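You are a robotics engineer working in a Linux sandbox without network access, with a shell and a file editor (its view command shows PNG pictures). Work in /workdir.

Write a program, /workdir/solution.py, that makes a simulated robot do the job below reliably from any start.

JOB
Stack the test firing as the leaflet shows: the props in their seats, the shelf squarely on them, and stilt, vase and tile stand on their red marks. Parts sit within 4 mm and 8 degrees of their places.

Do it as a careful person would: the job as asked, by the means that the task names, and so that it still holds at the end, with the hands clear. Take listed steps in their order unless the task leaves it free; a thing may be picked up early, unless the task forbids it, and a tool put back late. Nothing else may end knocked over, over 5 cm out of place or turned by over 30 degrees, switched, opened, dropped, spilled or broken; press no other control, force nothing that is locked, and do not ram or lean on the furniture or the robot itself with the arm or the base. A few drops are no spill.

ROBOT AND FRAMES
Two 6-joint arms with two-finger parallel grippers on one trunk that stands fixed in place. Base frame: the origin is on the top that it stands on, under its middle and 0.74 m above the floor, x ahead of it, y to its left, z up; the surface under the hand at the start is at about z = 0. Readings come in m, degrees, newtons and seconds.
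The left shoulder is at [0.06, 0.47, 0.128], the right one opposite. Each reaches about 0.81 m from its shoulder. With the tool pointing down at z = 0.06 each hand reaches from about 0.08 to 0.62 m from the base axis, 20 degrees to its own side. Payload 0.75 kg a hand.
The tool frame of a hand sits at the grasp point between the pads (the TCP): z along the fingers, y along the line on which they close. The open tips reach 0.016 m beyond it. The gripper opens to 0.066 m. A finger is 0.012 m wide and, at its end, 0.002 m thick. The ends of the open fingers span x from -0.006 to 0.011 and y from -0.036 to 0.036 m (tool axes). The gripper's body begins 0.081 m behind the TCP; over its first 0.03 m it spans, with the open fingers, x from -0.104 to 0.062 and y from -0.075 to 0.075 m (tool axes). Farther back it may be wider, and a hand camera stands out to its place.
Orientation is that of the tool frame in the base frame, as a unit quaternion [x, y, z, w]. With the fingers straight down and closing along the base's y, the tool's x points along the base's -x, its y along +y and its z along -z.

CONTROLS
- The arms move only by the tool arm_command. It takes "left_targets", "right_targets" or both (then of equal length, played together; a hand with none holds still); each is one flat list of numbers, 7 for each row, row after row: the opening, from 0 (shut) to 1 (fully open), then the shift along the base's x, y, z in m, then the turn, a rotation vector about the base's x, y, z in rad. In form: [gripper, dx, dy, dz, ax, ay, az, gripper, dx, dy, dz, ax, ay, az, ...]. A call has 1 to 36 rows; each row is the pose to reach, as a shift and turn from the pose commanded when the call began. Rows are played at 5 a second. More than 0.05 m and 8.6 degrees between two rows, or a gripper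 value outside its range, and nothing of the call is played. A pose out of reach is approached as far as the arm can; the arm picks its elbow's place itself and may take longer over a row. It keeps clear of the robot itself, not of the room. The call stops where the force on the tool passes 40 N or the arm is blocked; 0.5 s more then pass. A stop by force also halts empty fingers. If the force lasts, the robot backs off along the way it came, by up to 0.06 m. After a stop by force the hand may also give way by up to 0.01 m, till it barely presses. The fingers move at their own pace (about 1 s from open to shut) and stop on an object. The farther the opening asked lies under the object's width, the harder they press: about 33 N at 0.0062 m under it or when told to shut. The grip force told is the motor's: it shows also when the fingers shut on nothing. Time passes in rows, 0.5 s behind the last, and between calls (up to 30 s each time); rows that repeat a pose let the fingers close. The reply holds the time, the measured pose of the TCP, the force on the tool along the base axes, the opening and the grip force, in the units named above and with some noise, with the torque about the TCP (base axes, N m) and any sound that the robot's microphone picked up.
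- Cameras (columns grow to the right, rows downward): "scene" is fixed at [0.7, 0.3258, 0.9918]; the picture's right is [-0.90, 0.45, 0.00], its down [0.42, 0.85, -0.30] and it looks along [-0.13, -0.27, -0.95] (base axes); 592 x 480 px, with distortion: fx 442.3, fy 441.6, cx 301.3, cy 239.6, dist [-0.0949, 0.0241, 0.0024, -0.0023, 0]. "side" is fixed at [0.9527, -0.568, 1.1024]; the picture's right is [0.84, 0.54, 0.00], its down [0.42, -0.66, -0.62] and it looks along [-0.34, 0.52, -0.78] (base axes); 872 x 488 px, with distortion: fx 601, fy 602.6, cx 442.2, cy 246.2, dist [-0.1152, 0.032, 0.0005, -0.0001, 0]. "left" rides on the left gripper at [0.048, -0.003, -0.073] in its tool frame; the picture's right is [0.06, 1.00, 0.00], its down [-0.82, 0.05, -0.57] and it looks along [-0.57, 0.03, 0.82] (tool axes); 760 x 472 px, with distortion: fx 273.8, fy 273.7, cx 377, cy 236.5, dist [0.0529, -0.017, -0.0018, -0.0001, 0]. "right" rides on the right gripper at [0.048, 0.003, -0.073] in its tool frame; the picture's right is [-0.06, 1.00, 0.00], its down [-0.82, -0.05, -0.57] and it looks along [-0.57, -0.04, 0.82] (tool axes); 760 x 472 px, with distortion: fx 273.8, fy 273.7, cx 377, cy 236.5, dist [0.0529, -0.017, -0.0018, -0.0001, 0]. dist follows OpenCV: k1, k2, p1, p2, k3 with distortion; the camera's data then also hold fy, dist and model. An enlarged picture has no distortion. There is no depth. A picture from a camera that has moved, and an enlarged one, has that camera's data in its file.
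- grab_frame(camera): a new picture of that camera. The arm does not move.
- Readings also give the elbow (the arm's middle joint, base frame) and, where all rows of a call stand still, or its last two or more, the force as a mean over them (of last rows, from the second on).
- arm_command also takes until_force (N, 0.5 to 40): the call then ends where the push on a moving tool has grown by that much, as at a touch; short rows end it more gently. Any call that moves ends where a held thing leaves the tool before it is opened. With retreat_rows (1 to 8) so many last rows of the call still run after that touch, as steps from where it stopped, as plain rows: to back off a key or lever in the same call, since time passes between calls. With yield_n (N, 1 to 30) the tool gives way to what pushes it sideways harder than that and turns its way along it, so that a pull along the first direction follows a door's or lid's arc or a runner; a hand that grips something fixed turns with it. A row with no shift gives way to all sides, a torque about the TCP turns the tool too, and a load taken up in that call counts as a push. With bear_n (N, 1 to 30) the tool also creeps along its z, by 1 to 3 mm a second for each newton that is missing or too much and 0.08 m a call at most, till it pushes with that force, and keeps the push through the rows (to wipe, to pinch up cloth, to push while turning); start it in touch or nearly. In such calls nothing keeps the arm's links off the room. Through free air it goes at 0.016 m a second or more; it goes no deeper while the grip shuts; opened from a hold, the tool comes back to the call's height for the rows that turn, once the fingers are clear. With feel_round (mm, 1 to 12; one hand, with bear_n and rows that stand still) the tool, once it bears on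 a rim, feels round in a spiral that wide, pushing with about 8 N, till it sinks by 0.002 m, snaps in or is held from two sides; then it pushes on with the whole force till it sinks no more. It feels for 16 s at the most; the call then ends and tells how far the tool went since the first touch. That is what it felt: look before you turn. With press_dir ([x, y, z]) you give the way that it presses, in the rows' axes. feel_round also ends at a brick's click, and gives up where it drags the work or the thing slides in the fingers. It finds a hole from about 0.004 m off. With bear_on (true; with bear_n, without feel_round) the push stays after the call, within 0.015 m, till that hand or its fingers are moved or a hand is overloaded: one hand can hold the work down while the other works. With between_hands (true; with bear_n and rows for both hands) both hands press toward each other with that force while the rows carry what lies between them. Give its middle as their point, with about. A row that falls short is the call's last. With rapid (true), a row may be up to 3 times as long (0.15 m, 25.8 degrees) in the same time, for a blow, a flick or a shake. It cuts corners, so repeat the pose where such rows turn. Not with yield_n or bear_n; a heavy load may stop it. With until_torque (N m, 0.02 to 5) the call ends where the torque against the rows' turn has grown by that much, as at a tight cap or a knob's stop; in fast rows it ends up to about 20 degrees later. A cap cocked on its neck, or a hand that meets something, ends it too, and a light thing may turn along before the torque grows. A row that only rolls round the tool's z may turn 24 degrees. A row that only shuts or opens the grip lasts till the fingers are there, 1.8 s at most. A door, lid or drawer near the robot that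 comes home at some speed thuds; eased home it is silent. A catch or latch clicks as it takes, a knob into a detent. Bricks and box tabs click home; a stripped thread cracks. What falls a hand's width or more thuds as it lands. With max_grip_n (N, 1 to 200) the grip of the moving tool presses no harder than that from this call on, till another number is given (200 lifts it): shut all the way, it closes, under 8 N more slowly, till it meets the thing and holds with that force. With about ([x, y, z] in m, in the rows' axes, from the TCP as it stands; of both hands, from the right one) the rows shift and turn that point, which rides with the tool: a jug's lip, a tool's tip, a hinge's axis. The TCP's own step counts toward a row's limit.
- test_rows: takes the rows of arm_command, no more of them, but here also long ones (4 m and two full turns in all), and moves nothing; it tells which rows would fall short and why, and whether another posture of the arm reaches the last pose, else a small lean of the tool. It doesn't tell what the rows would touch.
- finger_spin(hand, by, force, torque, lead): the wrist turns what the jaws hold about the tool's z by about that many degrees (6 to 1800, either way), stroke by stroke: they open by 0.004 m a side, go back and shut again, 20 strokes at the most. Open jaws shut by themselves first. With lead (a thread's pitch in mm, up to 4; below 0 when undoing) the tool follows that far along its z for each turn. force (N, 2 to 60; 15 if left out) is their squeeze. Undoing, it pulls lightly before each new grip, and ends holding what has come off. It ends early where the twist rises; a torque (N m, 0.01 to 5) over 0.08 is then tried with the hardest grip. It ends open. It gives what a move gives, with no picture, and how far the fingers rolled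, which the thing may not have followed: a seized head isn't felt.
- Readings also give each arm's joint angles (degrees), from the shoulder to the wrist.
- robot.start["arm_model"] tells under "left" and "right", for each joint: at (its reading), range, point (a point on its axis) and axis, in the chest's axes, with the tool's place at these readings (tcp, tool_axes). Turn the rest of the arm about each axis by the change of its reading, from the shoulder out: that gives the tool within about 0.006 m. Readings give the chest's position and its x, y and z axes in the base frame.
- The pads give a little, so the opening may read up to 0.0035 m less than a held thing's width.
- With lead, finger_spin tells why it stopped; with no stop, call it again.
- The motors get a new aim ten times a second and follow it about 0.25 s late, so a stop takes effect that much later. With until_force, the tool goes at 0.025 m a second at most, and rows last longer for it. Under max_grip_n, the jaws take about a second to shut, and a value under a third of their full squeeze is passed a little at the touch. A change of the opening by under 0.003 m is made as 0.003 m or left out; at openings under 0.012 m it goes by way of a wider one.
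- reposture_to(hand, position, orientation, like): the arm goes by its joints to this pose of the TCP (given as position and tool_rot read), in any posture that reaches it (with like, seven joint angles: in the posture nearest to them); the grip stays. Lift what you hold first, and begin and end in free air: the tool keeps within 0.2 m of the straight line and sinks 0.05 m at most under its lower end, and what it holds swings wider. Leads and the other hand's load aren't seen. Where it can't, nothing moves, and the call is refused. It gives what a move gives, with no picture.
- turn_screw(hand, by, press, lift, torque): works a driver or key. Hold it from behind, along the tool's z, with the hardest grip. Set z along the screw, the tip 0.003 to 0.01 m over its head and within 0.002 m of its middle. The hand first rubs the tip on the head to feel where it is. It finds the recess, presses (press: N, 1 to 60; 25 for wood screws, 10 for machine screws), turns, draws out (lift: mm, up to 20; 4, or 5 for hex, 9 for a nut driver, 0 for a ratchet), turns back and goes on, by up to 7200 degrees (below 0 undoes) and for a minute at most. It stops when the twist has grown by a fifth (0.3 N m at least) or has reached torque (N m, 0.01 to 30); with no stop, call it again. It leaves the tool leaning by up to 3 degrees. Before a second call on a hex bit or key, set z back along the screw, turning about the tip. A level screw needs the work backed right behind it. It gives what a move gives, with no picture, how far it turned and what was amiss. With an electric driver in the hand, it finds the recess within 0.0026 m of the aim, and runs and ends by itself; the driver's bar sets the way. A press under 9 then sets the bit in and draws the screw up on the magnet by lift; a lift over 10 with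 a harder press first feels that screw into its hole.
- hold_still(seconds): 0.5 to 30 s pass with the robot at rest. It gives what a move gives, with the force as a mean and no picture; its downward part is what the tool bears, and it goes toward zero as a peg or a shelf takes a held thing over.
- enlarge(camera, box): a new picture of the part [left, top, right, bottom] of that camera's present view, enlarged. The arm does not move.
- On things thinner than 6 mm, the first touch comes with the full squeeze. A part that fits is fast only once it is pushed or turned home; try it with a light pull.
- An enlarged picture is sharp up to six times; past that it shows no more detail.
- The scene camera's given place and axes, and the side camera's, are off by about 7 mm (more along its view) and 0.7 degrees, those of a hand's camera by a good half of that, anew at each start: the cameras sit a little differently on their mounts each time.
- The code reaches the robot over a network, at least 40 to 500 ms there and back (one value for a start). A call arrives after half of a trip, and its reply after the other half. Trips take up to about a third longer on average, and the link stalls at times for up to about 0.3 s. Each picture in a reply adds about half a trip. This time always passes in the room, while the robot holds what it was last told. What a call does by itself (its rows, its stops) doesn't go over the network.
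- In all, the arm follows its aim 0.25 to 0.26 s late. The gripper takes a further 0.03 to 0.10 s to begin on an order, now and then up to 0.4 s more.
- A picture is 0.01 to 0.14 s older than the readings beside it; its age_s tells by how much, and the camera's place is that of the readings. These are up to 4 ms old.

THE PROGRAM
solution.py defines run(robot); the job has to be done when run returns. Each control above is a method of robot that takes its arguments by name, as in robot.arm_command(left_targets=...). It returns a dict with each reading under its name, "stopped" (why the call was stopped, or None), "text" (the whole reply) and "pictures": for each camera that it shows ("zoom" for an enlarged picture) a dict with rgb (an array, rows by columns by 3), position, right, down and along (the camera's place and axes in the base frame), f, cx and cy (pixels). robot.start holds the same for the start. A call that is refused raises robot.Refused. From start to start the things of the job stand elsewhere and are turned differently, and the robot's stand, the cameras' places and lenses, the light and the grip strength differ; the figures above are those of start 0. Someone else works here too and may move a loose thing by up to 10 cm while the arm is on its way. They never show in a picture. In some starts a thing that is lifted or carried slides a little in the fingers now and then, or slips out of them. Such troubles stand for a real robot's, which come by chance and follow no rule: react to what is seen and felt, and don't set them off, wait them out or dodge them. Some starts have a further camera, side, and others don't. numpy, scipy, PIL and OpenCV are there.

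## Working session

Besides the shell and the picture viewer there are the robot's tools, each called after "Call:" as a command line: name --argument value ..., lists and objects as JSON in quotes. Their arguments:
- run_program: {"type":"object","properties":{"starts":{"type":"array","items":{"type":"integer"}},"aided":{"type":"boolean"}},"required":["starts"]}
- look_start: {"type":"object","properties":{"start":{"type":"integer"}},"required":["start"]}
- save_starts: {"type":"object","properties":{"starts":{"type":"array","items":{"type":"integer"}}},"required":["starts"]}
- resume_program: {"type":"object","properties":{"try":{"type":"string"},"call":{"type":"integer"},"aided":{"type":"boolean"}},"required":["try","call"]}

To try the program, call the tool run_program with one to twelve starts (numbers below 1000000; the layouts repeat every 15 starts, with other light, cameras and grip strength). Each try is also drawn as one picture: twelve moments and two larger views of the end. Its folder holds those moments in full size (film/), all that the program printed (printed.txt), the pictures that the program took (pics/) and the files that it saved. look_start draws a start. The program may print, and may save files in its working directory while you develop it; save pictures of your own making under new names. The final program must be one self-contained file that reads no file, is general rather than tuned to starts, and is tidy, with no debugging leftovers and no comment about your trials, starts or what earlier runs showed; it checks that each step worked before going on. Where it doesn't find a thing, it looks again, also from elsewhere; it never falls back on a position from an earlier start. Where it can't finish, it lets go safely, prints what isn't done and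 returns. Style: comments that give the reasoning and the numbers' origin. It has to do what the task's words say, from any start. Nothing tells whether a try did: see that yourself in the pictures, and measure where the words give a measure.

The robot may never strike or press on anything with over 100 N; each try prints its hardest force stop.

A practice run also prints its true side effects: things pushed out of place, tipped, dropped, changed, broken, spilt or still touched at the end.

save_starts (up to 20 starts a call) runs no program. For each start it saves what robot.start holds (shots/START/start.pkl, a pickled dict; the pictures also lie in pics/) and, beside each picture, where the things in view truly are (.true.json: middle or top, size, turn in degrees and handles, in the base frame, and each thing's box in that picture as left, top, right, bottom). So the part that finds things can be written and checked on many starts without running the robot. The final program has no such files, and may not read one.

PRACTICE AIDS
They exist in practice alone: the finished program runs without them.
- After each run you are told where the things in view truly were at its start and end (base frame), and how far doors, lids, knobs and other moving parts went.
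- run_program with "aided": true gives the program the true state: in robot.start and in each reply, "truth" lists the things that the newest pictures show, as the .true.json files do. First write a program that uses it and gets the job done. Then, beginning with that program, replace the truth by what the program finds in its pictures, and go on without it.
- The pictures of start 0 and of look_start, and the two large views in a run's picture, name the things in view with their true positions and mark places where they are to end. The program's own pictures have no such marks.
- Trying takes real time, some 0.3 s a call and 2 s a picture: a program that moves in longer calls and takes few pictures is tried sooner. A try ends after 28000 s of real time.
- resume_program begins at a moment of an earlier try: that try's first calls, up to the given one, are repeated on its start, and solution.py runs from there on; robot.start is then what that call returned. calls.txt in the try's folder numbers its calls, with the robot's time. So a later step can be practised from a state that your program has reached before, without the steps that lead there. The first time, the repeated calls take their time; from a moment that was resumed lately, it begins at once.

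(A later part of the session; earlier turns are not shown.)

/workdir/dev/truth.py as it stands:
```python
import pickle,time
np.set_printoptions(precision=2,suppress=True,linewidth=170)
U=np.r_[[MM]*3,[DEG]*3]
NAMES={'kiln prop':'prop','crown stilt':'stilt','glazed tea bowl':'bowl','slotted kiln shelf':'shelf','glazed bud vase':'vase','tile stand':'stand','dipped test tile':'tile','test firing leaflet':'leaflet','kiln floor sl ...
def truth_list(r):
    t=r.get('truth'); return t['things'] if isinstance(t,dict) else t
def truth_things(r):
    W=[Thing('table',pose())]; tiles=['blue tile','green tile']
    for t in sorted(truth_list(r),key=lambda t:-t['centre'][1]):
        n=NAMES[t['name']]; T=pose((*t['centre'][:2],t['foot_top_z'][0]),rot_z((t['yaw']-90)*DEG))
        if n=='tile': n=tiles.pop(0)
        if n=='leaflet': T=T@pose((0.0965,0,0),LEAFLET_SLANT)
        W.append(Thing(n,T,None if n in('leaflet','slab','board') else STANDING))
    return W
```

```bash
cd /workdir; cat src/h_job.py; cat dev/trace.py; cat dev/mk.sh; cat dev/tr.sh; cat dev/sum.py
```

```text
# ---------------------------------------------------------------------------
# The job.
# ---------------------------------------------------------------------------
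# A part, what bears it, its place there, and the depth of its recess in mm.
Step = collections.namedtuple("Step", "name bearer place depth")
# The seat that lies across the bowl from the props is filled first, while the
# other two still leave room for the hand; the same goes for the farther slot.
STEPS = [Step("stilt", "slab", STILT_MARK, 0),
         Step("bowl", "stilt", BOWL_REST, 0),
         *[Step("prop", "slab", SEATS[k], 4) for k in (2, 0, 1)],
         Step("shelf", "slab", SHELF_REST, 0),
         Step("vase", "shelf", VASE_MARK, 0),
         Step("stand", "shelf", STAND_MARK, 0),
         *[Step(name, "stand", SLOTS[name], 13) for name in ("green tile", "blue tile")]]
# The task allows 4 mm and 8 degrees; the pictures may err by a quarter of that.
ALLOWED, AIMED_AT = (4 * MM, 8 * DEG), (2.8 * MM, 6 * DEG)
LET_GO = doubt(2, 1.5, 2.5, 2.5)
RELAY_COST = 1.0
MOST_TROUBLES = 12


def rested(thing, goal):
    """The thing's pose, level at the goal's height and turned like it, if it looks the same."""
    off = wrap(yaw_of(thing.T) - yaw_of(goal), thing.shape.period) if thing.shape.period else 0
    return pose((*thing.p[:2], goal[2, 3]), rot_z(yaw_of(goal) + off))


class Carry:
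    """One part's trip in one hand."""

    def __init__(self, trip, wary):
        self.trip, self.wary = trip, wary
        self.hand, self.thing, self.grip = trip.hand, trip.thing, trip.grip
        self.bench = self.hand.bench

    def check_others(self):
        for other in self.bench.named(*PARTS):
            if self.wary and other.gone and not (other.rides or self.bench.covered(other)):
                raise Trouble(f"the {other.name} is not where it was")

    def check_grip(self):
        # The pads give, so a held thing reads up to 3.5 mm under its width.
        if not -5 * MM < self.hand.width - self.grip.width < 3 * MM:
            raise Trouble(f"the {self.thing.name} is not between the fingers")

    def take(self):
        hand, thing, grip = self.hand, self.thing, self.grip

        def target(back):
            return backed(thing.T @ self.trip.take @ grip.T, back)

        def look():
            hand.look(thing)
            if not thing.in_sight:
                raise Trouble(f"the {thing.name} is not where it was")
            self.check_others()

        hand.set_fingers(grip.opening)
        near = hand.joints_for(target(STAND_OFF))
        if hand.safe_lift(near) > 15 * MM:
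            hand.travel(hand.raised(near, hand.safe_lift(near)))
            hand.look()
            self.check_others()
        hand.travel(hand.joints_for(target(STAND_OFF)))
        look()
        hand.close_in(target(STAND_OFF), 3 * MM)
        way_back = hand.tool
        try:
            hand.close_in(target(12 * MM), 2 * MM)
            look()
            hand.close_in(target(0), 1.2 * MM)
            hand.set_fingers(0)
            self.check_grip()
            # The fingers have centred it. It still stands level, which fixes its pose best.
            across = hand.tool[:3, 1] * (1, 1, 0)
            thing.T = shifted(thing.T, across * (across @ (hand.tool - target(0))[:3, 3]))
            look()
        except Trouble:
            hand.set_fingers(grip.opening)
            hand.slide(way_back)
            raise
        hand.hold(thing)
        hand.slide(shifted(hand.tool, HOVER * UP))
        self.check_grip()

    def put(self, goal, depth, proper=None):
        """Set the part at a goal, which may move with what is seen of its bearer.

        A bearer that gives way is led back till the goal is at its `proper` place.
        """
        hand, thing = self.hand, self.thing

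        def target(height, place=goal):
            return shifted(place(), height * UP) @ inv(hand.grasp)

        def look():
            self.check_grip()
            hand.look(from_above=True)
            self.check_others()

        def sink(aim, enough, place=goal, aside=(0, 0)):
            """Go down toward a height; tell whether the part got low enough."""
            for more in (0, 1.5 * MM):
                hand.slide(shifted(target(aim - more, place), (*aside, 0)), 4 * MM, free=False)
                if thing.p[2] - goal()[2, 3] < enough:
                    return True
            return False

        hand.travel(hand.joints_for(target(HOVER)))
        look()
        # After three misses, the aim itself may be a little off.
        asides = itertools.chain([(0, 0)] * 3, itertools.cycle(circle(1.2 * MM, n=4)[[1, 3, 0, 2]]))
        for _ in range(20):
            hand.slide(target(depth + 7 * MM))
            look()
            if size_of(step_between(thing.T, goal()) * (1, 1, 0, 1, 1, 1)) < 1.5 * MM:
                if not depth:
                    sink(-2.5 * MM, 1 * MM)
                    break
                if sink(depth - 4 * MM, depth - 2 * MM, aside=next(asides)):
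                    break
            hand.slide(target(depth + 15 * MM))
        else:
            raise Trouble(f"the {thing.name} does not go to its place")
        if thing.name in SLOTS:
            # It hangs just over the slot's floor, so that it cannot press the stand fast.
            for _ in range(4):
                sink(2 * MM, 4.5 * MM, proper or goal)
                look()
                if not proper or norm(step_between(goal(), proper())[:2]) < 1.4 * MM:
                    break
        else:
            if depth:
                sink(-1.5 * MM, 1.5 * MM)
            look()
        self.let_go(goal())

    def let_go(self, goal):
        hand, thing = self.hand, self.thing
        hand.set_fingers(self.grip.opening)
        hand.hold(None)
        thing.T, thing.doubt = rested(thing, goal), LET_GO
        hand.slide(backed(hand.tool, STAND_OFF))
        hand.look(thing)
        thing.T, thing.doubt = rested(thing, goal), STANDING

    def run(self, goal, depth=0, proper=None):
        """Carry the part to its goal, or failing that, back to where it stood."""
        def held(place):
            return place and (lambda: place() @ self.trip.put @ inv(self.trip.take))

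        start, sunk = self.thing.T, self.bench.depth_of(self.thing)
        try:
            self.take()
            start = pose((*start[:2, 3], start[2, 3]), start[:3, :3])
            self.put(held(goal), depth, held(proper))
        except Trouble:
            if self.hand.held and self.hand.width < self.grip.width - 5 * MM:
                self.hand.hold(None)
                self.bench.things.remove(self.thing)
            elif self.hand.held:
                self.wary = False
                self.hand.slide(shifted(self.hand.tool, HOVER * UP))
                self.put(lambda: start, sunk)
            raise


class Job:
    def __init__(self, robot):
        self.robot, self.bench = robot, Bench(robot)
        self.hands = [Hand(robot, name, self.bench) for name in ("left", "right")]
        self.tries = collections.Counter()

    def goal(self, step):
        return at(self.bench.named(step.bearer)[0], step.place)

    def at_goal(self, step, tolerance):
        """The part that sits at a step's goal, if there is one."""
        for part in self.bench.named(step.name) if self.bench.named(step.bearer) else []:
            miss = step_between(rested(part, self.goal(step)), self.goal(step))
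            if norm(part.p - self.goal(step)[:3, 3]) < tolerance[0] and abs(miss[5]) < tolerance[1]:
                return part
        return None

    def steps_left(self):
        """Steps not yet done. One that was tried twice passes if it is merely allowed."""
        return [step for step in STEPS
                if not self.at_goal(step, AIMED_AT if self.tries[step] < 3 else ALLOWED)]

    def begin(self):
        for hand in self.hands:
            hand.follow([hand.leg(hand.q, hand.home)])
            hand.settle_aim()
            hand.find_mount()
        self.bench.survey()
        for hand in self.hands:
            self.look_round(hand)

    def look_round(self, hand):
        """From well above, a hand learns its errors and looks for missing parts."""
        x, y = self.bench.named("board")[0].p[0], hand.shoulder[1] / 2
        for place, tilt in (((x, y * 1.3, 0.21), -10), ((x + 0.04, y * 0.9, 0.17), 0)):
            hand.travel(hand.joints_for(pose(place, hand_axes(0, tilt * DEG))))
            fit = hand.look()
            view = View(fit.views[0].picture, fit.camera, FIXED)
            for name in self.bench.missing:
                self.bench.search(name, lambda point: view if shows(view, point) else None)
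        hand.travel(hand.home)

    def park(self):
        for hand in self.hands:
            if norm(hand.q - hand.home) > 0.1:
                hand.travel(hand.home)

    def do(self, step, wary):
        placed = [self.at_goal(other, ALLOWED) for other in STEPS if other != step]
        if all(part in placed for part in self.bench.named(step.name)):
            for hand in self.hands:
                self.look_round(hand)
        parts = [part for part in self.bench.named(step.name) if part not in placed]
        if not parts:
            raise Trouble(f"the {step.name} is nowhere in sight")
        goal = functools.partial(self.goal, step)
        trip = min((best_trip(self.hands, part, part.T, goal(), self.bench.besides(part))
                    for part in parts), key=lambda trip: trip.cost)
        if step.name == "prop" and trip.cost > RELAY_COST:
            part = min(parts, key=lambda part: norm(part.p - goal()[:3, 3]))
            cost, first, spot = best_relay(self.hands, part, goal(), self.bench.besides(part))
            if cost + RELAY_COST < trip.cost:
                return Carry(first, wary).run(lambda: spot)
        if not trip.hand:
            raise Trouble(f"neither hand can bring the {step.name} to its place")
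        proper = None
        if step.bearer == "stand":
            def proper():
                slot = at(self.bench.named("shelf")[0], STAND_MARK) @ pose(np.array(step.place) * MM)
                return pose(slot[:3, 3], goal()[:3, :3])
        self.tries[step] += 1
        Carry(trip, wary).run(goal, step.depth * MM, proper)

    def run(self):
        troubles, wary = 0, True
        self.begin()
        while troubles < MOST_TROUBLES and self.steps_left():
            try:
                self.do(self.steps_left()[0], wary)
            except Trouble as trouble:
                print(trouble)
                troubles += 1
            self.park()
            self.bench.survey()
        print("left:", [step.name for step in self.steps_left()])


def run(robot):
    Job(robot).run()
# development only: tracing
import traceback,zlib,sys
AIDED=[0]; LOG=[]; OUT=open('trace.txt','w')
def say(*a): print(*a,file=OUT,flush=True)
def _pack(p): return {**p,'rgb':cv2.imencode('.jpg',p['rgb'][...,::-1],[1,93])[1]}
class Spy:
    def __init__(s,r): s.r=r; s.start=r.start; s.Refused=r.Refused; s.last=r.start; s.n=0; s.t=0; s.truth=None; s.pics={}
    def watch(s):
        old=s.__dict__.setdefault('old',{})
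        for n in {t['name'] for t in s.truth}:
            now=[t for t in s.truth if t['name']==n]; seen=old.setdefault(n,[])
            for t in now:
                c=np.array(t['centre'])
                if not seen or min(norm(c-x) for x in seen)>0.003:
                    if s.t>20 and not (FOCUS[0] and FOCUS[0].rides and NAMES[n]==FOCUS[0].name.split()[-1]): say(f"  TRUE-MOVE {n} {c} yaw {t['yaw']} tilt {t['tilt']} t {s.t:.0f}")
                    seen.append(c)
    def __getattr__(s,k):
        f=getattr(s.r,k)
        def g(**kw):
            s.last=f(**kw); s.n+=1; s.t=s.last.get('time',s.t)
            s.pics.update(s.last.get('pictures') or {})
            if 'left_wrist_force' in s.last: s.read=s.last
            if s.last.get('truth'): s.truth=truth_list(s.last); s.watch()
            if s.last.get('stopped'): say('STOPPED',s.last['text'][:300])
            return s.last
        return g
def true_of(h,thing):
    spy=h.robot; s=[t for t in truth_list(spy.start) if t['name']=='kiln floor slab'][0]
    T=pose((*s['centre'][:2],0.012))@inv(h.bench.named('slab')[0].T)@thing.T; m=apply(T,thing.shape.middle)
    ts=[t for t in spy.truth or [] if NAMES[t['name']]==thing.name.split()[-1]]
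    if not ts: return ''
    t=min(ts,key=lambda t:norm(t['centre']-m))
    return f"e {((m-t['centre'])/MM).round(1)} {wrap(yaw_of(T)-(t['yaw']-90)*DEG,thing.shape.period or 1e-9)/DEG:.1f} tl {t.get('tilt')}"
GOAL=[None]
def extra(h):
    if not (h.held and GOAL[0]): return ''
    b=[t for t in h.bench.named('shelf','stand','stilt') if not t.rides and norm(t.p-GOAL[0]()[:3,3])<0.06]
    return f"off {(step_between(GOAL[0](),h.held.T)/U).round(1)}"+(f" B {true_of(h,max(b,key=lambda t:t.p[2]))}" if b else '')
_look=Hand.look
def look(h,*a,**k):
    st=dict(n=h.robot.n+1,hand=h.name,error=h.error.copy(),cov=h.error_cov.copy(),q=h.q.copy(),width=h.width,mount=h.mount,sought=h.bench.things.index(a[0]) if a else None,grasp=h.grasp,gs=h.grip_share,gripped=h.gripped,things=[(t.name,t.T.copy(),t.doubt,t.rides) for t in h.bench.things])
    before=h.tool; g0=h.grasp; t0=time.process_time(); fit=None
    try:
        fit=_look(h,*a,**k); return fit
    finally:
        st['pic']=_pack(h.robot.pics[h.name]); st['above']=_pack(h.robot.pics['zoom']) if k.get('from_above') else None; st['scam']=h.bench.camera; st['truth']=h.robot.truth; LOG.append(st)
        f=h.held or FOCUS[0]
        say(f"  look#{len(LOG)-1} t{h.robot.t:.0f} {h.name[0]} sh {fit.share if fit else 0:.2f}{' 2V %d %.2f'%fit.match(h.held,1) if fit and len(fit.views)>1 else ' 1V' if k.get('from_above') else ''} corr {step_between(before,h.tool)/U} cpu {time.process_time()-t0:.1f}",
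            f"| {f.name} {f.points} {f.share:.2f} {true_of(h,f) if AIDED[0] else ''}" if f else '', extra(h) if AIDED[0] else '', f"DG {(step_between(g0,h.grasp)/U).round(1)}" if h.held and size_of(step_between(g0,h.grasp))>1.2*MM else '',
            'LOW '+' '.join(f'{t.name}:{t.points}:{t.share:.2f}' for t in low) if (low:=[t for t in h.bench.watched if t.points>=20 and t.share<0.45 and t.name!='leaflet' and not h.bench.covered(t)]) else '')
Hand.look=look; FOCUS=[None]
def traced(cls,name,text):
    f=getattr(cls,name)
    def g(s,*a,**k):
        pre=text(s,*a,**k)
        if isinstance(pre,str): say(pre)
        r=f(s,*a,**k)
        if callable(pre): say(pre())
        return r
    setattr(cls,name,g)
def force(h): return np.array(h.robot.read[h.name+'_wrist_force'])
traced(Hand,'slide',lambda h,T,*a,**k:(lambda d=step_between(h.tool,T)/U,g=h.grasp if h.held else pose():f"  slide {d[:3].round(1)} miss {(step_between(T@g,h.tool@g)/U).round(1)} Fz {force(h)[2]}"))
traced(Hand,'travel',lambda h,q,*a,**k:(lambda:f"  travel {h.name} {q/DEG} miss {step_between(h.forward(q),h.told)/U} w {h.width/MM:.1f} F {force(h)}"))
traced(Hand,'set_fingers',lambda h,w:(lambda T=h.told:f"  fingers {w/MM:.0f} -> {h.width/MM:.1f} moved {step_between(T,h.told)/U} F {force(h)}"))
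def _c(c,*a,**k):
    GOAL[0]=None; trip=c.trip; thing=FOCUS[0]=trip.thing; r=c.hand.robot
    return f"CARRY {thing.name} {trip.hand.name} cost {trip.cost:.1f} tilt {np.degrees(np.arctan2(-trip.grip.T[2,0],-trip.grip.T[2,2])):.0f} w {trip.grip.width/MM:.0f} call {r.n} t {r.t:.0f}"
traced(Carry,'run',_c)
traced(Carry,'put',lambda c,goal,*a,**k:GOAL.__setitem__(0,goal) or f' PUT call {c.hand.robot.n}')
SC=[]
def _s(b):
    rec=dict(things=[(t.name,t.T.copy()) for t in b.things],camera=b.camera); t0=time.process_time()
    def after():
        rec.update(pic=_pack(b.robot.pics['scene']),zooms=[_pack(dict(rgb=v.picture.rgb,f=v.picture.f[0],cx=v.picture.centre[0],cy=v.picture.centre[1])) for _,v in b.zooms[:8]],truth=b.robot.truth,after=[(t.name,t.T.copy()) for t in b.things]); SC.append(rec)
        S=inv(b.named('slab')[0].T); old=rec['things']
        ch=[t for t in b.watched if not any(n==t.name and norm(T[:3,3]-t.p)<0.003 for n,T in old)]
        near=[t for t in b.named(*PARTS) if norm(apply(S,t.p)[:2])<0.1]
        return f"SURVEY#{len(SC)-1} cpu {time.process_time()-t0:.0f} z{len(b.zooms)} missing {b.missing} new {[t.name for t in ch] if len(old)>1 else ''} "+' '.join(f"{t.name[:5]}{(apply(S,t.p)[:2]/MM).round(1)}" for t in near)
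    return after
traced(Bench,'survey',_s)
_T=Trouble.__init__
def _t(s,*a): _T(s,*a); say('TROUBLE',*a)
Trouble.__init__=_t
_run=run
def run(robot):
    AIDED[0]='truth' in robot.start; spy=Spy(robot); t0=time.time()
    try: _run(spy)
    except Exception: traceback.print_exc(limit=-4,file=sys.stdout)
    finally:
        pickle.dump(LOG,open('looks.pkl','wb')); pickle.dump(SC,open('scenes.pkl','wb')); print(f'looks {len(LOG)} real {time.time()-t0:.0f} cpu {time.process_time():.0f}')
#!/bin/bash
# mk.sh extra files...: solution.py = src + extras
cd /workdir; cat src/*.py "$@" > solution.py; python -c "import ast;ast.parse(open('/workdir/solution.py').read())"
#!/bin/bash
# tr.sh RUN_start from-pattern [count]
awk -v p="$2" '$0~p{f=1} f' /workdir/runs/$1/trace.txt | head -${3:-40} | sed -E 's/ cpu [0-9.]+//; s/corr \[[^]]*\]//; s/ p \[[^]]*\]//; s/  +/ /g; s/\[ /[/g' | cut -c1-${4:-190}
# summary of runs: true end errors (from the last survey's truth where aided), troubles, tries
import sys,re,glob,pickle,numpy as np
for d in sorted(sum((glob.glob(f'/workdir/runs/{a}*') for a in sys.argv[1:]),[]),key=lambda s:(s[:17],int(s.split('start')[1]))):
    try: T=open(d+'/trace.txt').read()
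    except: continue
    parts=re.split(r'(?=CARRY )',T)[1:]; out=[]
    for p in parts:
        m=re.match(r'CARRY (\w+)(?: tile)? (\w)\w+ cost \S+ tilt (\S+)',p); put=p.split(' PUT')[1] if ' PUT' in p else ''
        out.append(f"{m[1][:5]}{m[2].upper()}{m[3]}:{len(re.findall('look#',put))}"+('v' if ' 2V' in put else '')+('!' if 'TROUBLE' in p else '')+('D' if 'DG' in p else ''))
    print(d.split('/')[-1],' '.join(out))
    for l in re.findall(r'(?:TROUBLE|STOPPED|TRUE-MOVE).*',T): print('    ',l[:150])
```

```bash
cd /workdir; python dev/sum.py 032; ls runs/032_start6 runs/032_start6/film; grep -n "CARRY\|SURVEY" runs/032_start6/trace.txt | cut -c1-200 | head -30
```

```text
032_start0 stiltL0:4 bowlL-10:4v propR-20:5v propL-10:4 propR30:5v propR30:4v shelfL10:4v vaseR40:4v standR50:5v greenL30:11 blueR60:5v
     TRUE-MOVE tile stand [0.48 0.09 0.12] yaw 91.0 tilt 0 t 663
032_start1 stiltL-10:4v bowlL-10:4vD propR-20:4v propL-10:4 propR30:5v propR30:4 shelfL10:4v vaseR40:4v standR50:5v greenR60:8vD blueR60:4v
032_start3 stiltL0:4v bowlL-10:4v propR20:4v propL-10:4 propR30:5v propR30:4v shelfL10:4v vaseR40:4v standR50:5v greenL30:7 blueR60:4v
032_start4 stiltL0:4 bowlL-10:4v propR-20:4 propL-10:21!D propL-10:5 propR-30:4v propR-30:4v shelfL10:4v vaseR40:4 standR50:5v greenL30:4 blueR60:4
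     TROUBLE the prop does not go to its place
032_start6 stiltL0:4 bowlL-10:5v propR-20:0! propR-20:4v propL-10:6 propR-30:5v propR-30:13v!
     STOPPED time: 236.1
     TROUBLE the right arm stopped: stopped in row 6 (right hand): the held thing left the tool; the commanded pose is now the measured one
     TROUBLE neither hand can bring the prop to its place
     TROUBLE neither hand can bring the prop to its place
     TROUBLE neither hand can bring the prop to its place
     TROUBLE neither hand can bring the prop to its place
     TROUBLE neither hand can bring the prop to its place
     TROUBLE neither hand can bring the prop to its place
     TROUBLE neither hand can bring the prop to its place
     TROUBLE neither hand can bring the prop to its place
     TROUBLE neither hand can bring the prop to its place
     TROUBLE neither hand can bring the prop to its place
     TROUBLE neither hand can bring the prop to its place
032_start10 stiltL20:4v bowlL-20:4v propR40:5v propR-10:4v propR-10:6v shelfL30:4v vaseR-20:4v standR-30:0! standR-30:5v greenR40:4v blueR-30:4v
     TRUE-MOVE tile stand [ 0.41 -0.26  0.02] yaw 92.0 tilt 0 t 611
     TROUBLE the stand is not where it was
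runs/032_start6:
calls.txt
film
film.png
looks.pkl
pics
printed.txt
scenes.pkl
solution.py
trace.txt

runs/032_start6/film:
00_0s.png
01_47s.png
02_104s.png
03_152s.png
04_218s.png
05_300s.png
06_436s.png
07_577s.png
08_650s.png
09_691s.png
10_752s.png
11_782s.png
1:SURVEY#0 cpu 9 z8 missing [] new  
12:CARRY stilt left cost 2.3 tilt 0 w 42 call 25 t 66
35:SURVEY#1 cpu 1 z3 missing [] new [] stilt[17.4 -0.8]
36:CARRY bowl left cost 0.0 tilt -10 w 57 call 56 t 133
62:SURVEY#2 cpu 1 z3 missing [] new [] bowl[17.5 -0.9] stilt[17.4 -0.8]
63:CARRY prop right cost 0.2 tilt -20 w 25 call 91 t 201
86:SURVEY#3 cpu 1 z7 missing [] new ['prop'] bowl[17.5 -0.9] stilt[17.4 -0.8]
87:CARRY prop right cost 0.2 tilt -20 w 25 call 115 t 248
109:SURVEY#4 cpu 1 z4 missing [] new [] bowl[17.5 -0.9] stilt[17.4 -0.8] prop[-57.8 -76.7]
110:CARRY prop left cost 0.0 tilt -10 w 25 call 146 t 314
142:SURVEY#5 cpu 1 z3 missing [] new [] bowl[17.5 -1. ] stilt[17.4 -0.8] prop[42.1 62.7]
143:CARRY prop right cost 0.4 tilt -30 w 25 call 187 t 391
169:SURVEY#6 cpu 1 z3 missing [] new [] prop[-46.6   0. ] bowl[17.5 -0.9] stilt[17.4 -0.8] prop[42.2 62.7]
170:CARRY prop right cost 0.4 tilt -30 w 25 call 222 t 463
218:SURVEY#7 cpu 3 z24 missing ['prop'] new [] prop[-46.5   0. ] bowl[17.5 -0.9] stilt[17.4 -0.8] prop[42.1 62.7]
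230:SURVEY#8 cpu 1 z3 missing [] new [] prop[-46.5   0. ] bowl[17.5 -1. ] stilt[17.4 -0.8] prop[42.1 62.5] prop[40.  67.2]
232:SURVEY#9 cpu 1 z3 missing [] new [] prop[-46.5   0. ] bowl[17.5 -0.9] stilt[17.4 -0.8] prop[42.1 62.6] prop[40.  67.2]
234:SURVEY#10 cpu 1 z3 missing [] new [] prop[-46.6   0.1] bowl[17.5 -0.9] stilt[17.4 -0.8] prop[42.1 62.6] prop[40.  67.2]
236:SURVEY#11 cpu 1 z3 missing [] new [] prop[-46.5   0.1] bowl[17.5 -0.9] stilt[17.4 -0.8] prop[42.1 62.6] prop[40.  67.2]
238:SURVEY#12 cpu 1 z3 missing [] new [] prop[-46.6   0.1] bowl[17.5 -0.9] stilt[17.4 -0.8] prop[42.1 62.5] prop[40.  67.2]
240:SURVEY#13 cpu 1 z3 missing [] new [] prop[-46.5   0.1] bowl[17.5 -0.9] stilt[17.4 -0.8] prop[42.1 62.6] prop[40.  67.2]
242:SURVEY#14 cpu 1 z3 missing [] new [] prop[-46.5   0. ] bowl[17.5 -0.9] stilt[17.4 -0.8] prop[42.1 62.6] prop[40.  67.2]
244:SURVEY#15 cpu 1 z3 missing [] new [] prop[-46.5   0. ] bowl[17.5 -0.9] stilt[17.4 -0.8] prop[42.1 62.6] prop[40.  67.2]
246:SURVEY#16 cpu 1 z3 missing [] new [] prop[-46.5   0.1] bowl[17.5 -0.9] stilt[17.4 -0.8] prop[42.1 62.6] prop[40.  67.2]
248:SURVEY#17 cpu 1 z3 missing [] new [] prop[-46.5   0.1] bowl[17.5 -0.9] stilt[17.4 -0.8] prop[42.1 62.6] prop[40.  67.2]
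250:SURVEY#18 cpu 1 z3 missing [] new [] prop[-46.5   0.1] bowl[17.5 -0.9] stilt[17.4 -0.8] prop[42.1 62.6] prop[40.  67.2]
```

```bash
cd /workdir; sed -n 63,86p runs/032_start6/trace.txt | sed -E 's/ cpu [0-9.]+//; s/  +/ /g; s/\[ /[/g' | cut -c1-230; echo ....; sed -n 170,230p runs/032_start6/trace.txt | sed -E 's/ cpu [0-9.]+//; s/corr \[[^]]*\]//; s/  +/ /g; s/\[ /[/g' | cut -c1-200; tail -20 runs/032_start6/printed.txt
```

```text
CARRY prop right cost 0.2 tilt -20 w 25 call 91 t 201
 fingers 43 -> 42.9 moved [-2.4 -0.4 -0.5 -0. -0. 0.11] F [0.9 0.5 0.4]
 travel right [44.81 39.29 57.64 -12.87 62.75 -138.31] miss [1.16 -1.38 -0.24 -0.28 0.11 0.12] w 42.9 F [1.8 1.1 3. ]
 look#21 t220 r sh 0.90 corr [0.18 -0.4 0.2 -0.34 0.28 0.13] | prop 99 0.87 e [0.1 -0.3 -0. ] -0.0 tl 0 
 slide [6.4 2.7 -21.7] miss [1.1 -2.2 -2.5 -0.1 0.1 -0.3] Fz 2.3
 slide [-1.1 2.2 2.5] miss [0. -0.1 -0.1 0.1 0.3 0.1] Fz -0.8
 look#22 t226 r sh 0.96 corr [-0.17 0.05 0. -0. -0.05 -0. ] | prop 120 0.87 e [0.1 -0.5 -0. ] 0.0 tl 0 
 slide [4.2 0.5 -11.2] miss [-0.2 -0.3 -0.8 -0.1 0.4 -0.1] Fz 0.0
 fingers 0 -> 24.3 moved [2.1 0. 0.7 0.08 -0.46 -0.24] F [-6.5 -5.1 -0.1]
 look#23 t230 r sh 0.93 corr [0.08 0.14 0.14 0.04 -0.02 0.02] | prop 111 0.73 e [0.3 -0.2 -0. ] -0.0 tl 1 
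 slide [0. 0. 22.] miss [-1.5 -1.8 -7.3 -0.6 0.4 0.3] Fz -4.3
 PUT call 102
STOPPED time: 236.1
left_position: [0.3086, 0.5489, 0.241]
left_tool_rot: [-0.002, 1.0, 0.002, 0.007]
left_wrist_force: [1.0, 0.4, 0.4]
left_moment: [-0.02, 0.05, -0.08]
left_grip_width: 0.0657
left_grasp_force: 0.1
left_joint angles: [-17.6, -19.1, 0.0, 107.2, 0.0, 91.1, -17.5]
left_elbow: [0.0201, 0.4571,
TROUBLE the right arm stopped: stopped in row 6 (right hand): the held thing left the tool; the commanded pose is now the measured one
 travel right [-17.74 -18.34 107.16 0. 91.18 -17.74] miss [-0.3 -0.5 4.3 -0.46 -0.57 0.11] w 0.0 F [4.6 -1.8 2.5]
SURVEY#3 z7 missing [] new ['prop'] bowl[17.5 -0.9] stilt[17.4 -0.8]
....
CARRY prop right cost 0.4 tilt -30 w 25 call 222 t 463
 fingers 43 -> 42.9 moved [-0.7 0. -0.5 0.11 0.11 0. ] F [3.5 -0.7 1.7]
 travel right [43.14 44.04 52.73 -29.93 86.1 -71.36] miss [-1.12 0.12 -2.85 0.19 0.34 -0.34] w 42.9 F [2.7 2.2 3.1]
 look#48 t477 r sh 0.95 | prop 105 0.82 e [-0.1 0.1 0.1] -0.0 tl 0 
 slide [6.8 -9.8 -17. ] miss [0.5 -0.8 0.2 0. 0.1 -0.2] Fz 0.8
 look#49 t480 r sh 0.95 | prop 121 0.88 e [-0.4 0.1 0.1] 0.0 tl 0 
 slide [2.2 -4.9 -10.9] miss [-0.8 1. 0.3 0.1 0. -0.2] Fz 2.6
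 slide [0.8 -1. -0.3] miss [-1. 0. -0.4 0. 0.2 -0.1] Fz -0.3
 fingers 0 -> 23.9 moved [0.6 0. -1. -0.08 -0.06 0.16] F [3.3 4. 0. ]
 look#50 t487 r sh 0.94 | prop 118 0.86 e [-0.6 0. 0.1] -0.0 tl 0 
 slide [0. 0. 22.] miss [-1.1 -0.7 -4.2 -0.2 0.4 0.1] Fz -3.6
 PUT call 233
 travel right [55.52 41.18 54.84 -15.5 53.01 -145.8 ] miss [-0.91 -0.17 -5.51 -0.23 0.19 -0.07] w 23.9 F [2.6 2.4 1.2]
 look#51 t497 r sh 0.92 2V 88 0.83 | prop 119 0.82 e [0.3 -0.4 -0.8] -0.0 tl 0 off [-1.9 -0.6 16.2 -0.4 0.2 -0. ] 
 slide [1.7 0.3 -5.3] miss [-1.6 0. 3.1 -0.3 0.1 0.1] Fz 0.0
 look#52 t500 r sh 0.92 2V 87 0.82 | prop 118 0.86 e [-0.3 0.4 -0.7] -0.0 tl 0 off [-1.3 0.4 14.3 -0.2 -0. 0.1] 
 slide [1.3 -0.5 -14.3] miss [1.2 0.2 3.5 0.1 -0.3 0.1] Fz 0.8
 slide [-1. -0.1 -5. ] miss [1.6 1. 4.3 0.3 -0.3 0.2] Fz 3.0
 slide [-1.3 -0.7 16.3] miss [0.5 0.2 -1. -0. -0.1 0.2] Fz -4.0
 slide [-0.4 -0.2 -7. ] miss [-0.6 -0.1 -1.7 0. 0.1 0.3] Fz 1.9
 look#53 t511 r sh 0.92 2V 88 0.84 | prop 119 0.83 e [0.3 -0.1 -0.7] 0.0 tl 0 off [-0.8 -0.1 9.3 0. 0.1 0.4] 
 slide [0.7 0.2 -9.3] miss [0.5 0.9 4.9 0.5 -0.2 0.2] Fz 1.9
 slide [-0.3 -0.4 -6.4] miss [0.2 0.3 3.8 0.3 -0.1 0.1] Fz 0.5
 slide [-0.1 0. 16.7] miss [-0.4 0.4 -1.3 0. 0.3 -0.1] Fz -4.3
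 slide [0.1 -0.4 -6.7] miss [1.3 0.6 3.7 0.1 -0.2 0.1] Fz 2.0
 look#54 t520 r sh 0.92 2V 88 0.82 | prop 118 0.87 e [0.4 0.5 -0.5] -0.0 tl 0 off [1.5 0.5 14.5 0.1 -0.2 0.1] 
 slide [-1.3 -0.4 4.5] miss [1.5 0.3 1.3 0.2 -0.1 -0.1] Fz -1.2
 slide [-1.3 -0.2 -9.3] miss [0.6 -0.5 -0.5 0.3 -0. -0.3] Fz 1.6
 look#55 t526 r sh 0.93 2V 87 0.86 | prop 119 0.87 e [0.4 0.3 -0.4] 0.0 tl 0 off [0.4 -0.6 10.6 0.2 -0. -0.3] 
 slide [-0.4 0.7 -10.5] miss [0.4 0.5 4.6 0.4 -0.2 0. ] Fz 1.6
 slide [-0.2 -0.1 -6.1] miss [0.5 1.3 4.2 0.5 -0.3 -0. ] Fz 3.0
 slide [-0.2 -0.8 16.3] miss [-0.3 -0.7 -1.6 -0. 0.1 0.2] Fz -3.9
 slide [0.2 0.7 -6.4] miss [-0.1 0.1 2.4 0.2 -0. 0.1] Fz 2.3
 look#56 t536 r sh 0.92 2V 88 0.84 | prop 117 0.88 e [0.7 0.1 -0.4] 0.0 tl 0 off [-0.3 0.3 13.6 0.2 -0.1 0.2] 
 slide [0.3 1.2 -13.6] miss [1.1 0.5 4.5 0.4 -0.3 0. ] Fz 2.9
 slide [-0.8 -0.1 -5.9] miss [0.1 -0.7 3.8 0. -0. -0.1] Fz 1.6
 slide [-0.1 -0.5 16.7] miss [0. -0.9 -2.8 -0.4 0.1 0.1] Fz -4.6
 slide [-0.1 0.6 -5.2] miss [0.1 -0.4 2.1 -0.1 -0. -0.2] Fz 0.1
 look#57 t547 r sh 0.92 2V 86 0.83 | prop 120 0.86 e [0.4 -0.4 -1. ] -0.0 tl 0 off [0.3 -0.3 13. 0.1 0. -0.2] 
 slide [-0.4 -0.9 -13. ] miss [1.3 0.4 2.4 0.1 -0.4 -0.1] Fz 1.7
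 slide [-0.9 -0.4 -3.9] miss [0.6 0.3 3.2 0.1 -0.1 -0. ] Fz -0.2
 slide [-0.5 1. -3.2] miss [1.2 0.2 4.5 0.2 -0.1 -0.3] Fz -0.3
 slide [-1.1 -0.1 -6. ] miss [2.1 2. 5.9 0.7 -0.6 -0.1] Fz 3.9
 look#58 t557 r sh 0.93 2V 88 0.78 | prop 120 0.86 e [0.4 0.4 -0.8] -0.0 tl 1 off [1.7 1.6 3.2 0.5 -0.5 -0. ] 
 fingers 43 -> 42.9 moved [-0.6 -1.2 -2.9 -0.54 0.35 -0.11] F [-0.3 -0.4 1.5]
 slide [-15.2 -8.5 30.3] miss [2.2 1.4 1.1 0.1 -0.1 -0.1] Fz -0.5
 look#59 t563 r sh 0.82 | prop 102 0.06 e [22.7 27.6 16. ] 0.0 tl 90 LOW prop:102:0.06
 travel right [-17.74 -18.34 107.16 0. 91.18 -17.74] miss [-2. -0.9 2.9 -0.34 -0.8 -0.23] w 42.9 F [4.4 -2.5 2.3]
SURVEY#7 z24 missing ['prop'] new [] prop[-46.5 0. ] bowl[17.5 -0.9] stilt[17.4 -0.8] prop[42.1 62.7]
 travel left [20.96 20.84 65.45 2.34 103.99 23.34] miss [0.39 1.3 -2.29 0.07 0.28 -0.29] w 43.3 F [-7.8 3.4 -3.4]
 look#60 t594 l sh 0.89 | prop 102 0.06 e [22.7 27.6 16. ] 0.0 tl 90 
 travel left [30.87 31.41 55.31 -1.26 94.35 32.67] miss [3.92 0.01 0.59 0.21 -0.13 -0.05] w 43.3 F [-3.4 2.5 0.1]
 look#61 t599 l sh 0.83 | prop 102 0.06 e [22.7 27.6 16. ] 0.0 tl 90 
 travel left [-17.74 -18.34 107.16 0. 91.18 -17.74] miss [0.2 -0.9 0.7 0.23 -0.34 0. ] w 43.3 F [5.3 0.7 2.6]
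 travel right [22.16 18.08 69.61 2.97 97.15 26.18] miss [-1.88 0.95 -2.26 -0.35 0.24 0.47] w 42.9 F [-7.6 -4.5 -4.1]
 look#62 t613 r sh 0.89 | prop 102 0.06 e [22.7 27.6 16. ] 0.0 tl 90 
 travel right [32.15 28.64 60.04 -0.55 86.97 35.68] miss [0.02 0.51 -1.09 0.23 0.01 -0.26] w 42.9 F [-5.6 -4.1 -1.6]
 look#63 t616 r sh 0.96 | prop 102 0.06 e [22.7 27.6 16. ] 0.0 tl 90 
 travel right [-17.74 -18.34 107.16 0. 91.18 -17.74] miss [1. 1.8 1.9 0.11 0. 0. ] w 42.9 F [4.2 -0.8 2.7]
TROUBLE neither hand can bring the prop to its place
SURVEY#8 z3 missing [] new [] prop[-46.5 0. ] bowl[17.5 -1. ] stilt[17.4 -0.8] prop[42.1 62.5] prop[40. 67.2]
the right arm stopped: stopped in row 6 (right hand): the held thing left the tool; the commanded pose is now the measured one
neither hand can bring the prop to its place
neither hand can bring the prop to its place
neither hand can bring the prop to its place
neither hand can bring the prop to its place
neither hand can bring the prop to its place
neither hand can bring the prop to its place
neither hand can bring the prop to its place
neither hand can bring the prop to its place
neither hand can bring the prop to its place
neither hand can bring the prop to its place
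neither hand can bring the prop to its place
left: ['prop', 'shelf', 'vase', 'stand', 'green tile', 'blue tile']
looks 64 real 574 cpu 214
```

View /workdir/runs/032_start6/film.png

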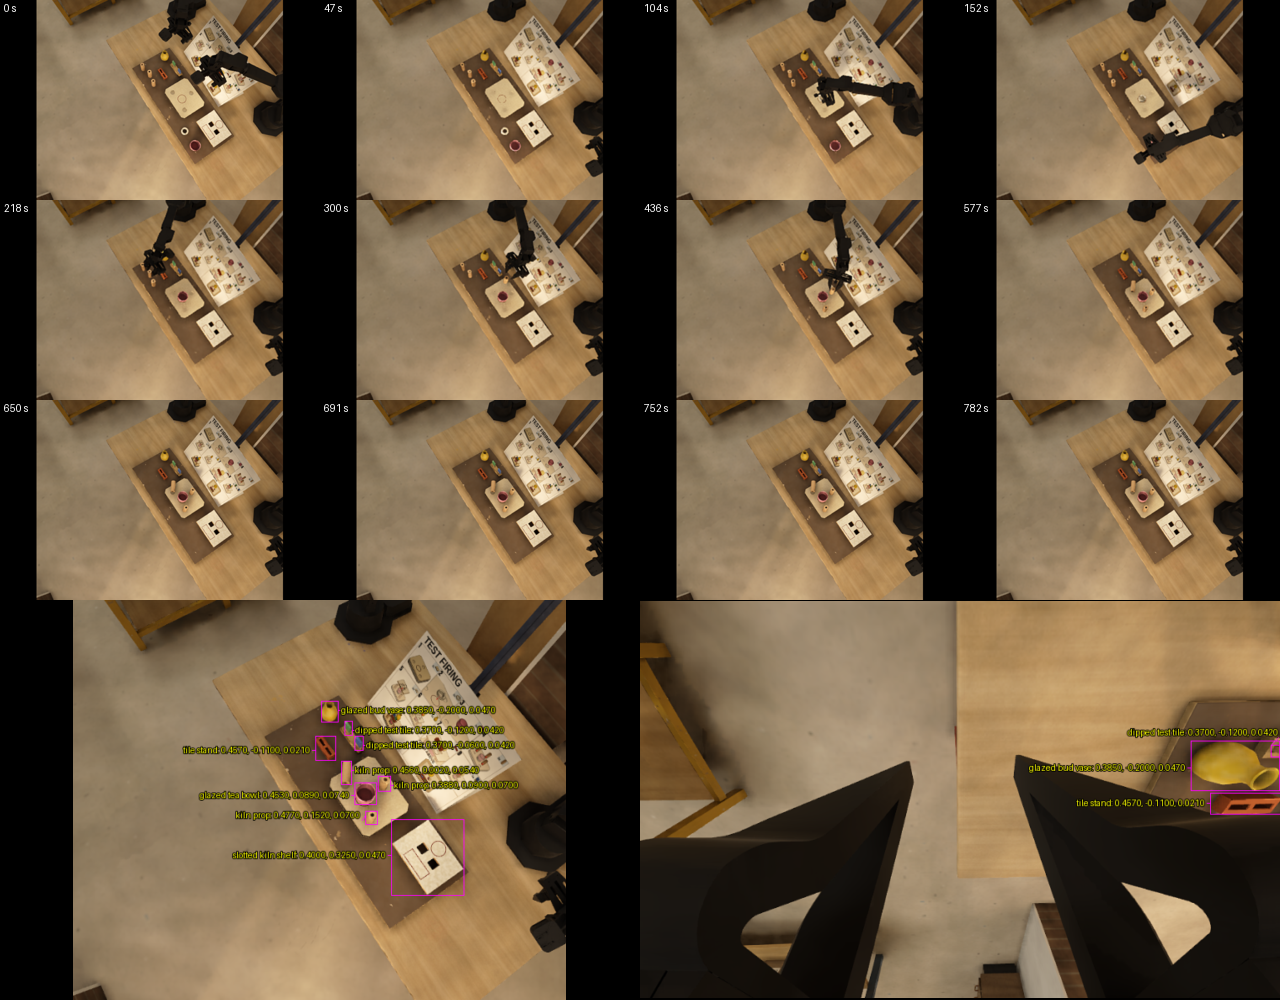

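```bash
cd /workdir; grep -l "left the tool" runs/*/trace.txt runs/*/printed.txt 2>/dev/null; echo; grep -l "feel_round" runs/*/solution.py | head; ls runs | tr '\n' ' '; echo; grep -n "CARRY prop left" runs/032_start4/trace.txt | head -3; dev/tr.sh 032_start4 "CARRY prop left" 40 200
```

```text
runs/032_start6/trace.txt
runs/032_start6/printed.txt

002_start1 003_start7 004_start7 005_start7 006_start7 007_start3 007_start7 008_start3 008_start7 009_start7 010_start4 010_start6 010_start7 011_start0 011_start1 011_start10 011_start11 011_start12 011_start13 011_start14 011_start2 011_start3 011_start5 011_start8 011_start9 012_start3 012_start7 013_start14 013_start8 014_start14 015_start1 015_start14 016_start14 017_start14 018_start14 019_start0 020_start0 021_start0 022_start0 023_start0 024_start0 025_start0 025_start10 025_start14 026_start0 028_start1 028_start14 029_start1 029_start14 030_start1 030_start2 030_start3 030_start4 030_start5 030_start6 030_start7 030_start8 031_start2 031_start7 032_start0 032_start1 032_start10 032_start3 032_start4 032_start6 
86:CARRY prop left cost 0.0 tilt -10 w 25 call 132 t 290
207:CARRY prop left cost 0.0 tilt -10 w 25 call 280 t 558
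CARRY prop left cost 0.0 tilt -10 w 25 call 132 t 290
 fingers 43 -> 42.7 moved [-1.5 -0.7 0.4 -0.12 -0.12 0.34] F [1.7 -0.1 1.6]
 travel left [50.16 37.62 52.36 10.87 85.47 118.58] miss [-1.04 -2.09 -3.69 0.11 0.18 0.08] w 42.7 F [-3.8 5.6 -0.5]
 look#27 t308 l sh 0.88 | prop 97 0.84 e [0.3 -0.1 0. ] 0.0 tl 0 
 slide [2.6 1.6 5.3] miss [-0.1 0.9 -1.8 0.3 0. 0.1] Fz -2.8
 slide [-1.3 -4.7 -20.9] miss [-0.7 -0.1 0.2 0.3 0. -0. ] Fz 2.4
 look#28 t313 l sh 0.81 | prop 113 0.84 e [0.1 -0.2 0. ] 0.0 tl 0 
 slide [-0.1 -2.2 -11.7] miss [0.4 0.6 -2.5 0.1 0.2 -0.3] Fz 2.4
 slide [-0.4 -0.6 2.5] miss [0.6 0.4 -1.6 0.1 -0.1 -0.2] Fz -3.0
 fingers 0 -> 23.8 moved [0.2 0.1 2.1 0.06 -0.09 0.01] F [0.4 1. 0.1]
 look#29 t320 l sh 0.68 | prop 103 0.84 e [-0.1 0.3 0. ] -0.0 tl 0 
 slide [0. 0. 22.] miss [-0.3 1.7 -3.1 0.2 0. 0.1] Fz -3.9
 PUT call 144
 travel left [31.98 37.03 56.15 12.19 88.46 80.05] miss [-0.18 -1.52 1.78 -0.1 -0.06 -0.59] w 23.8 F [1. -1.4 1.9]
 look#30 t329 l sh 0.93 1V | prop 102 0.72 e [0. -0.7 0.9] -0.0 tl 0 off [0.2 -2.7 24.9 -0.1 -0.4 -0.7] 
 slide [0.1 2.7 -13.9] miss [0.6 0.9 1. 0.2 -0.1 -0.1] Fz 1.1
 look#31 t333 l sh 0.91 1V | prop 103 0.82 e [-1.1 -0.9 -0.7] -0.0 tl 0 off [-1.3 -1.3 10.3 -2.6 2.2 0. ] DG [2.8 0. 2.3 0. 3.6 -0. ] 
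 slide [-0.8 -1.3 9.1] miss [0.8 -0.6 1.2 0. 0. 0.1] Fz -3.0
 slide [-0.8 0.6 -9.2] miss [-0.2 -0.7 1. -0.2 -0. 0.3] Fz 0.7
 look#32 t339 l sh 0.90 1V | prop 103 0.67 e [-0.6 -1.4 -1.2] -0.0 tl 3 off [-0.5 -0.5 11.8 -0.2 -0.1 0.2] 
 slide [0.6 0.4 -11.8] miss [-0.1 -1.1 2.5 -0.3 0. 0.1] Fz 7.1
 slide [0.1 0.8 -4. ] miss [-0. -1.2 4. -0.3 -0.1 0.1] Fz 9.2
 slide [0.1 1. 16.5] miss [0.5 -1. 1.6 -0.3 0. 0.1] Fz -4.1
 slide [-0.5 0.7 -9.6] miss [0. -0.9 0. -0.3 -0.1 -0.2] Fz 2.5
 look#33 t349 l sh 0.90 1V | prop 103 0.69 e [-0.9 -0.8 -1. ] 0.0 tl 3 off [0.1 -1. 11. -0.3 -0.1 -0.1] 
 slide [-0. 0.7 -11. ] miss [0. -0. 2.7 -0.1 -0.1 0. ] Fz 2.3
 slide [0.1 -0. -4.2] miss [0.1 -0.1 4.1 -0.1 -0.1 0. ] Fz 6.7
 slide [-0. 0.1 16.4] miss [-0.1 0.3 -0.9 -0. 0.2 0.4] Fz -4.0
 slide [-0.1 -0.3 -7.1] miss [0.7 -0.3 3.1 -0.1 -0.1 0.1] Fz 2.4
 look#34 t360 l sh 0.90 1V | prop 103 0.67 e [-0.4 -1.3 -1. ] -0.0 tl 3 off [0.7 -0.4 14. -0.1 -0.2 0.1] 
 slide [-0.5 0.3 -14. ] miss [0. -0.2 2.4 -0. -0.2 -0.1] Fz 5.7
 slide [0.1 0.2 -3.9] miss [0.1 -0.3 3.9 -0.2 -0.1 -0.1] Fz 9.0
 slide [0. 0.1 16.6] miss [0.2 0. -0.4 -0.1 0.1 -0.3] Fz -4.6
 slide [-0.2 -0.1 -7.6] miss [-0.1 0.5 1.3 -0.1 -0. 0.1] Fz 0.1
 look#35 t370 l sh 0.90 1V | prop 103 0.65 e [-1.1 -0.5 -0.4] -0.0 tl 3 off [-0.1 0.5 12.6 -0.1 -0.1 0.1] 
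 slide [0.2 0.7 -12.6] miss [-0.6 -0.5 2.8 -0.1 -0.2 -0.1] Fz 9.7
 slide [0.8 0.4 -4.3] miss [-0.4 -0.5 4.4 -0.1 -0.2 -0.1] Fz 5.7
 slide [0.6 -0.8 16.1] miss [0.5 0.3 -1.4 -0.1 -0.1 0. ] Fz -3.0
 slide [-0.4 -0.3 -6.6] miss [0.4 0.4 1.4 -0.1 -0.1 0.1] Fz 2.6
 look#36 t381 l sh 0.90 1V | prop 103 0.67 e [-0.9 -0.7 -0.9] 0.0 tl 3 off [0.1 0.2 12.1 -0.1 -0.1 0.1] 
```

```bash
cd /workdir; cat dev/show2.py dev/t30.py; sed -n 1,80p dev/ld.py
```

```text
exec(open('/workdir/dev/ld.py').read())
ims=[]; a,b,c,d=[int(x) for x in os.environ.get('CROP','235,90,525,330').split(',')]; sc=int(os.environ.get('SC',2))
for arg in sys.argv[1:]:
    run,k=arg.split(':'); st=looks(run)[int(k)]; h,f=replay(st)
    im=np.ascontiguousarray(drawn(h,f,0,sc)[b*sc:d*sc,a*sc:c*sc]); cv2.putText(im,arg[3:],(5,20),0,0.6,(255,255,0),2); ims.append(im)
    if len(f.views)>1 and os.environ.get('TOP'): ims.append(drawn(h,f,1,1))
sheet(ims,int(os.environ.get('N',2)),'/workdir/v/a.png')
exec(open('/workdir/dev/ld.py').read())
ims=[]; _s=Fit.seek
for arg in sys.argv[1:]:
    run,k=arg.split(':'); st=looks(run)[int(k)]
    for s in (lambda *a:None,_s):
        Fit.seek=s; h,f=replay(st); im=np.ascontiguousarray(drawn(h,f,0,2)[100:640,550:950]); cv2.putText(im,arg[3:],(5,20),0,0.6,(255,255,0),2); ims.append(im)
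sheet(ims,4,'/workdir/v/a.png')
import sys,pickle,time,json,glob,os
sys.path.insert(0,'/workdir/dev')
from util import *
for f in sorted(glob.glob('/workdir/src/*.py')): exec(compile(open(f).read(),f,'exec'))
np.set_printoptions(precision=2,suppress=True,linewidth=170)
U=np.r_[[MM]*3,[DEG]*3]
def true_world(dy=0):
    P=[('table',(.455,.09,0)),('board',(.455,.09,0)),('slab',(.435,.09,.012)),('shelf',(.4,.325,.042)),('prop',(.54,-.205,.012)),('prop',(.528,-.143,.012)),('prop',(.54,-.081,.012)),('stilt',(.54,.25,.012)),('bowl',(.54,.345,.012)),('vase',(.385,-.2,.012)),('stand',(.457,-.11,.012)),('blue tile',(.37,-.06,.017)),('green tile',(.37,-.12,.017))]
    return [Thing(n,pose(np.add(p,(0,dy,0))) if n!='table' else pose()) for n,p in P]
def overlay(view,camera,scale=1):
    im=cv2.resize(view.picture.rgb,None,fx=scale,fy=scale,interpolation=cv2.INTER_CUBIC)
    _,px,n=view.place(camera); m=view.misses(camera) if hasattr(view,'found') else np.zeros(len(px))
    w=getattr(view,'weight',np.ones(len(px)))
    for p,mm,ww,nn in zip(px,m,w,n):
        c=(0,255,0) if abs(mm)<1.3 and ww>0.1 else ((255,0,0) if ww>0.1 else (0,120,255))
        q=((p+0.5)*scale-0.5)
        cv2.circle(im,tuple((q*16).astype(int)),14,c,-1,cv2.LINE_AA,4)
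    return im
def tool_of(r,h): return pose(r[h+'_position'],Rotation.from_quat(r[h+'_tool_rot']).as_matrix())
def log(run): return {e['name']:e for e in pickle.load(open(f'/workdir/runs/{run}/log.pkl','rb'))}
exec(open('/workdir/dev/truth.py').read())
_start=pickle.load(open('/workdir/shots/3/start.pkl','rb'))
def looks(run): return pickle.load(open(f'/workdir/runs/{run}/looks.pkl','rb'))
def dec(p): return {**p,'rgb':cv2.imdecode(p['rgb'],1)[...,::-1].copy()}
def pic_of(st): return dec(st['pic'])
def rebuild(st):
    class R:
        start=_start
        def grab_frame(camera): return {'pictures':{camera:pic_of(st)}}
        def enlarge(camera,box): return {'pictures':{'zoom':dec(st['above'])}}
    b=Bench(R); b.things=[Thing(n,T.copy(),d if d is None or d.ndim==2 else np.diag(d**2),None,r) for n,T,d,r in st['things']]; b.camera=st.get('scam'); b.whole=Picture(_start['pictures']['scene'])
    h=Hand(R,st['hand'],b); h.error,h.error_cov,h.told,h.width,h.mount,h.grasp=st['error'].copy(),st['cov'].copy(),h.forward(st['q']),st['width'],st['mount'],st['grasp']
    h.gripped=st.get('gripped',h.grasp); h.grip_share=st.get('gs',0.85)
    h.held=next((t for t in b.things if t.rides),None)
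    return h
def replay(st,**k):
    h=rebuild(st); k.setdefault('from_above',st.get('above') is not None)
    return h,h.look(None if st.get('sought') is None else h.bench.things[st['sought']],**k)
def drawn(h,f,k=0,sc=2):
    v=f.views[k]; v.picture.rgb=gamma(v.picture.rgb,0.75)
    e=Edges(v,f.cameras[k],list(f.seen.values()),[f.seen[t] for t in h.bench.watched]); e.search(f.cameras[k],3)
    return overlay(e,f.cameras[k],sc)
```

```bash
cd /workdir; CROP=290,110,470,330 SC=3 N=3 python dev/show2.py 032_start4:30 032_start4:31 032_start4:32
```

```text
(no output)
```

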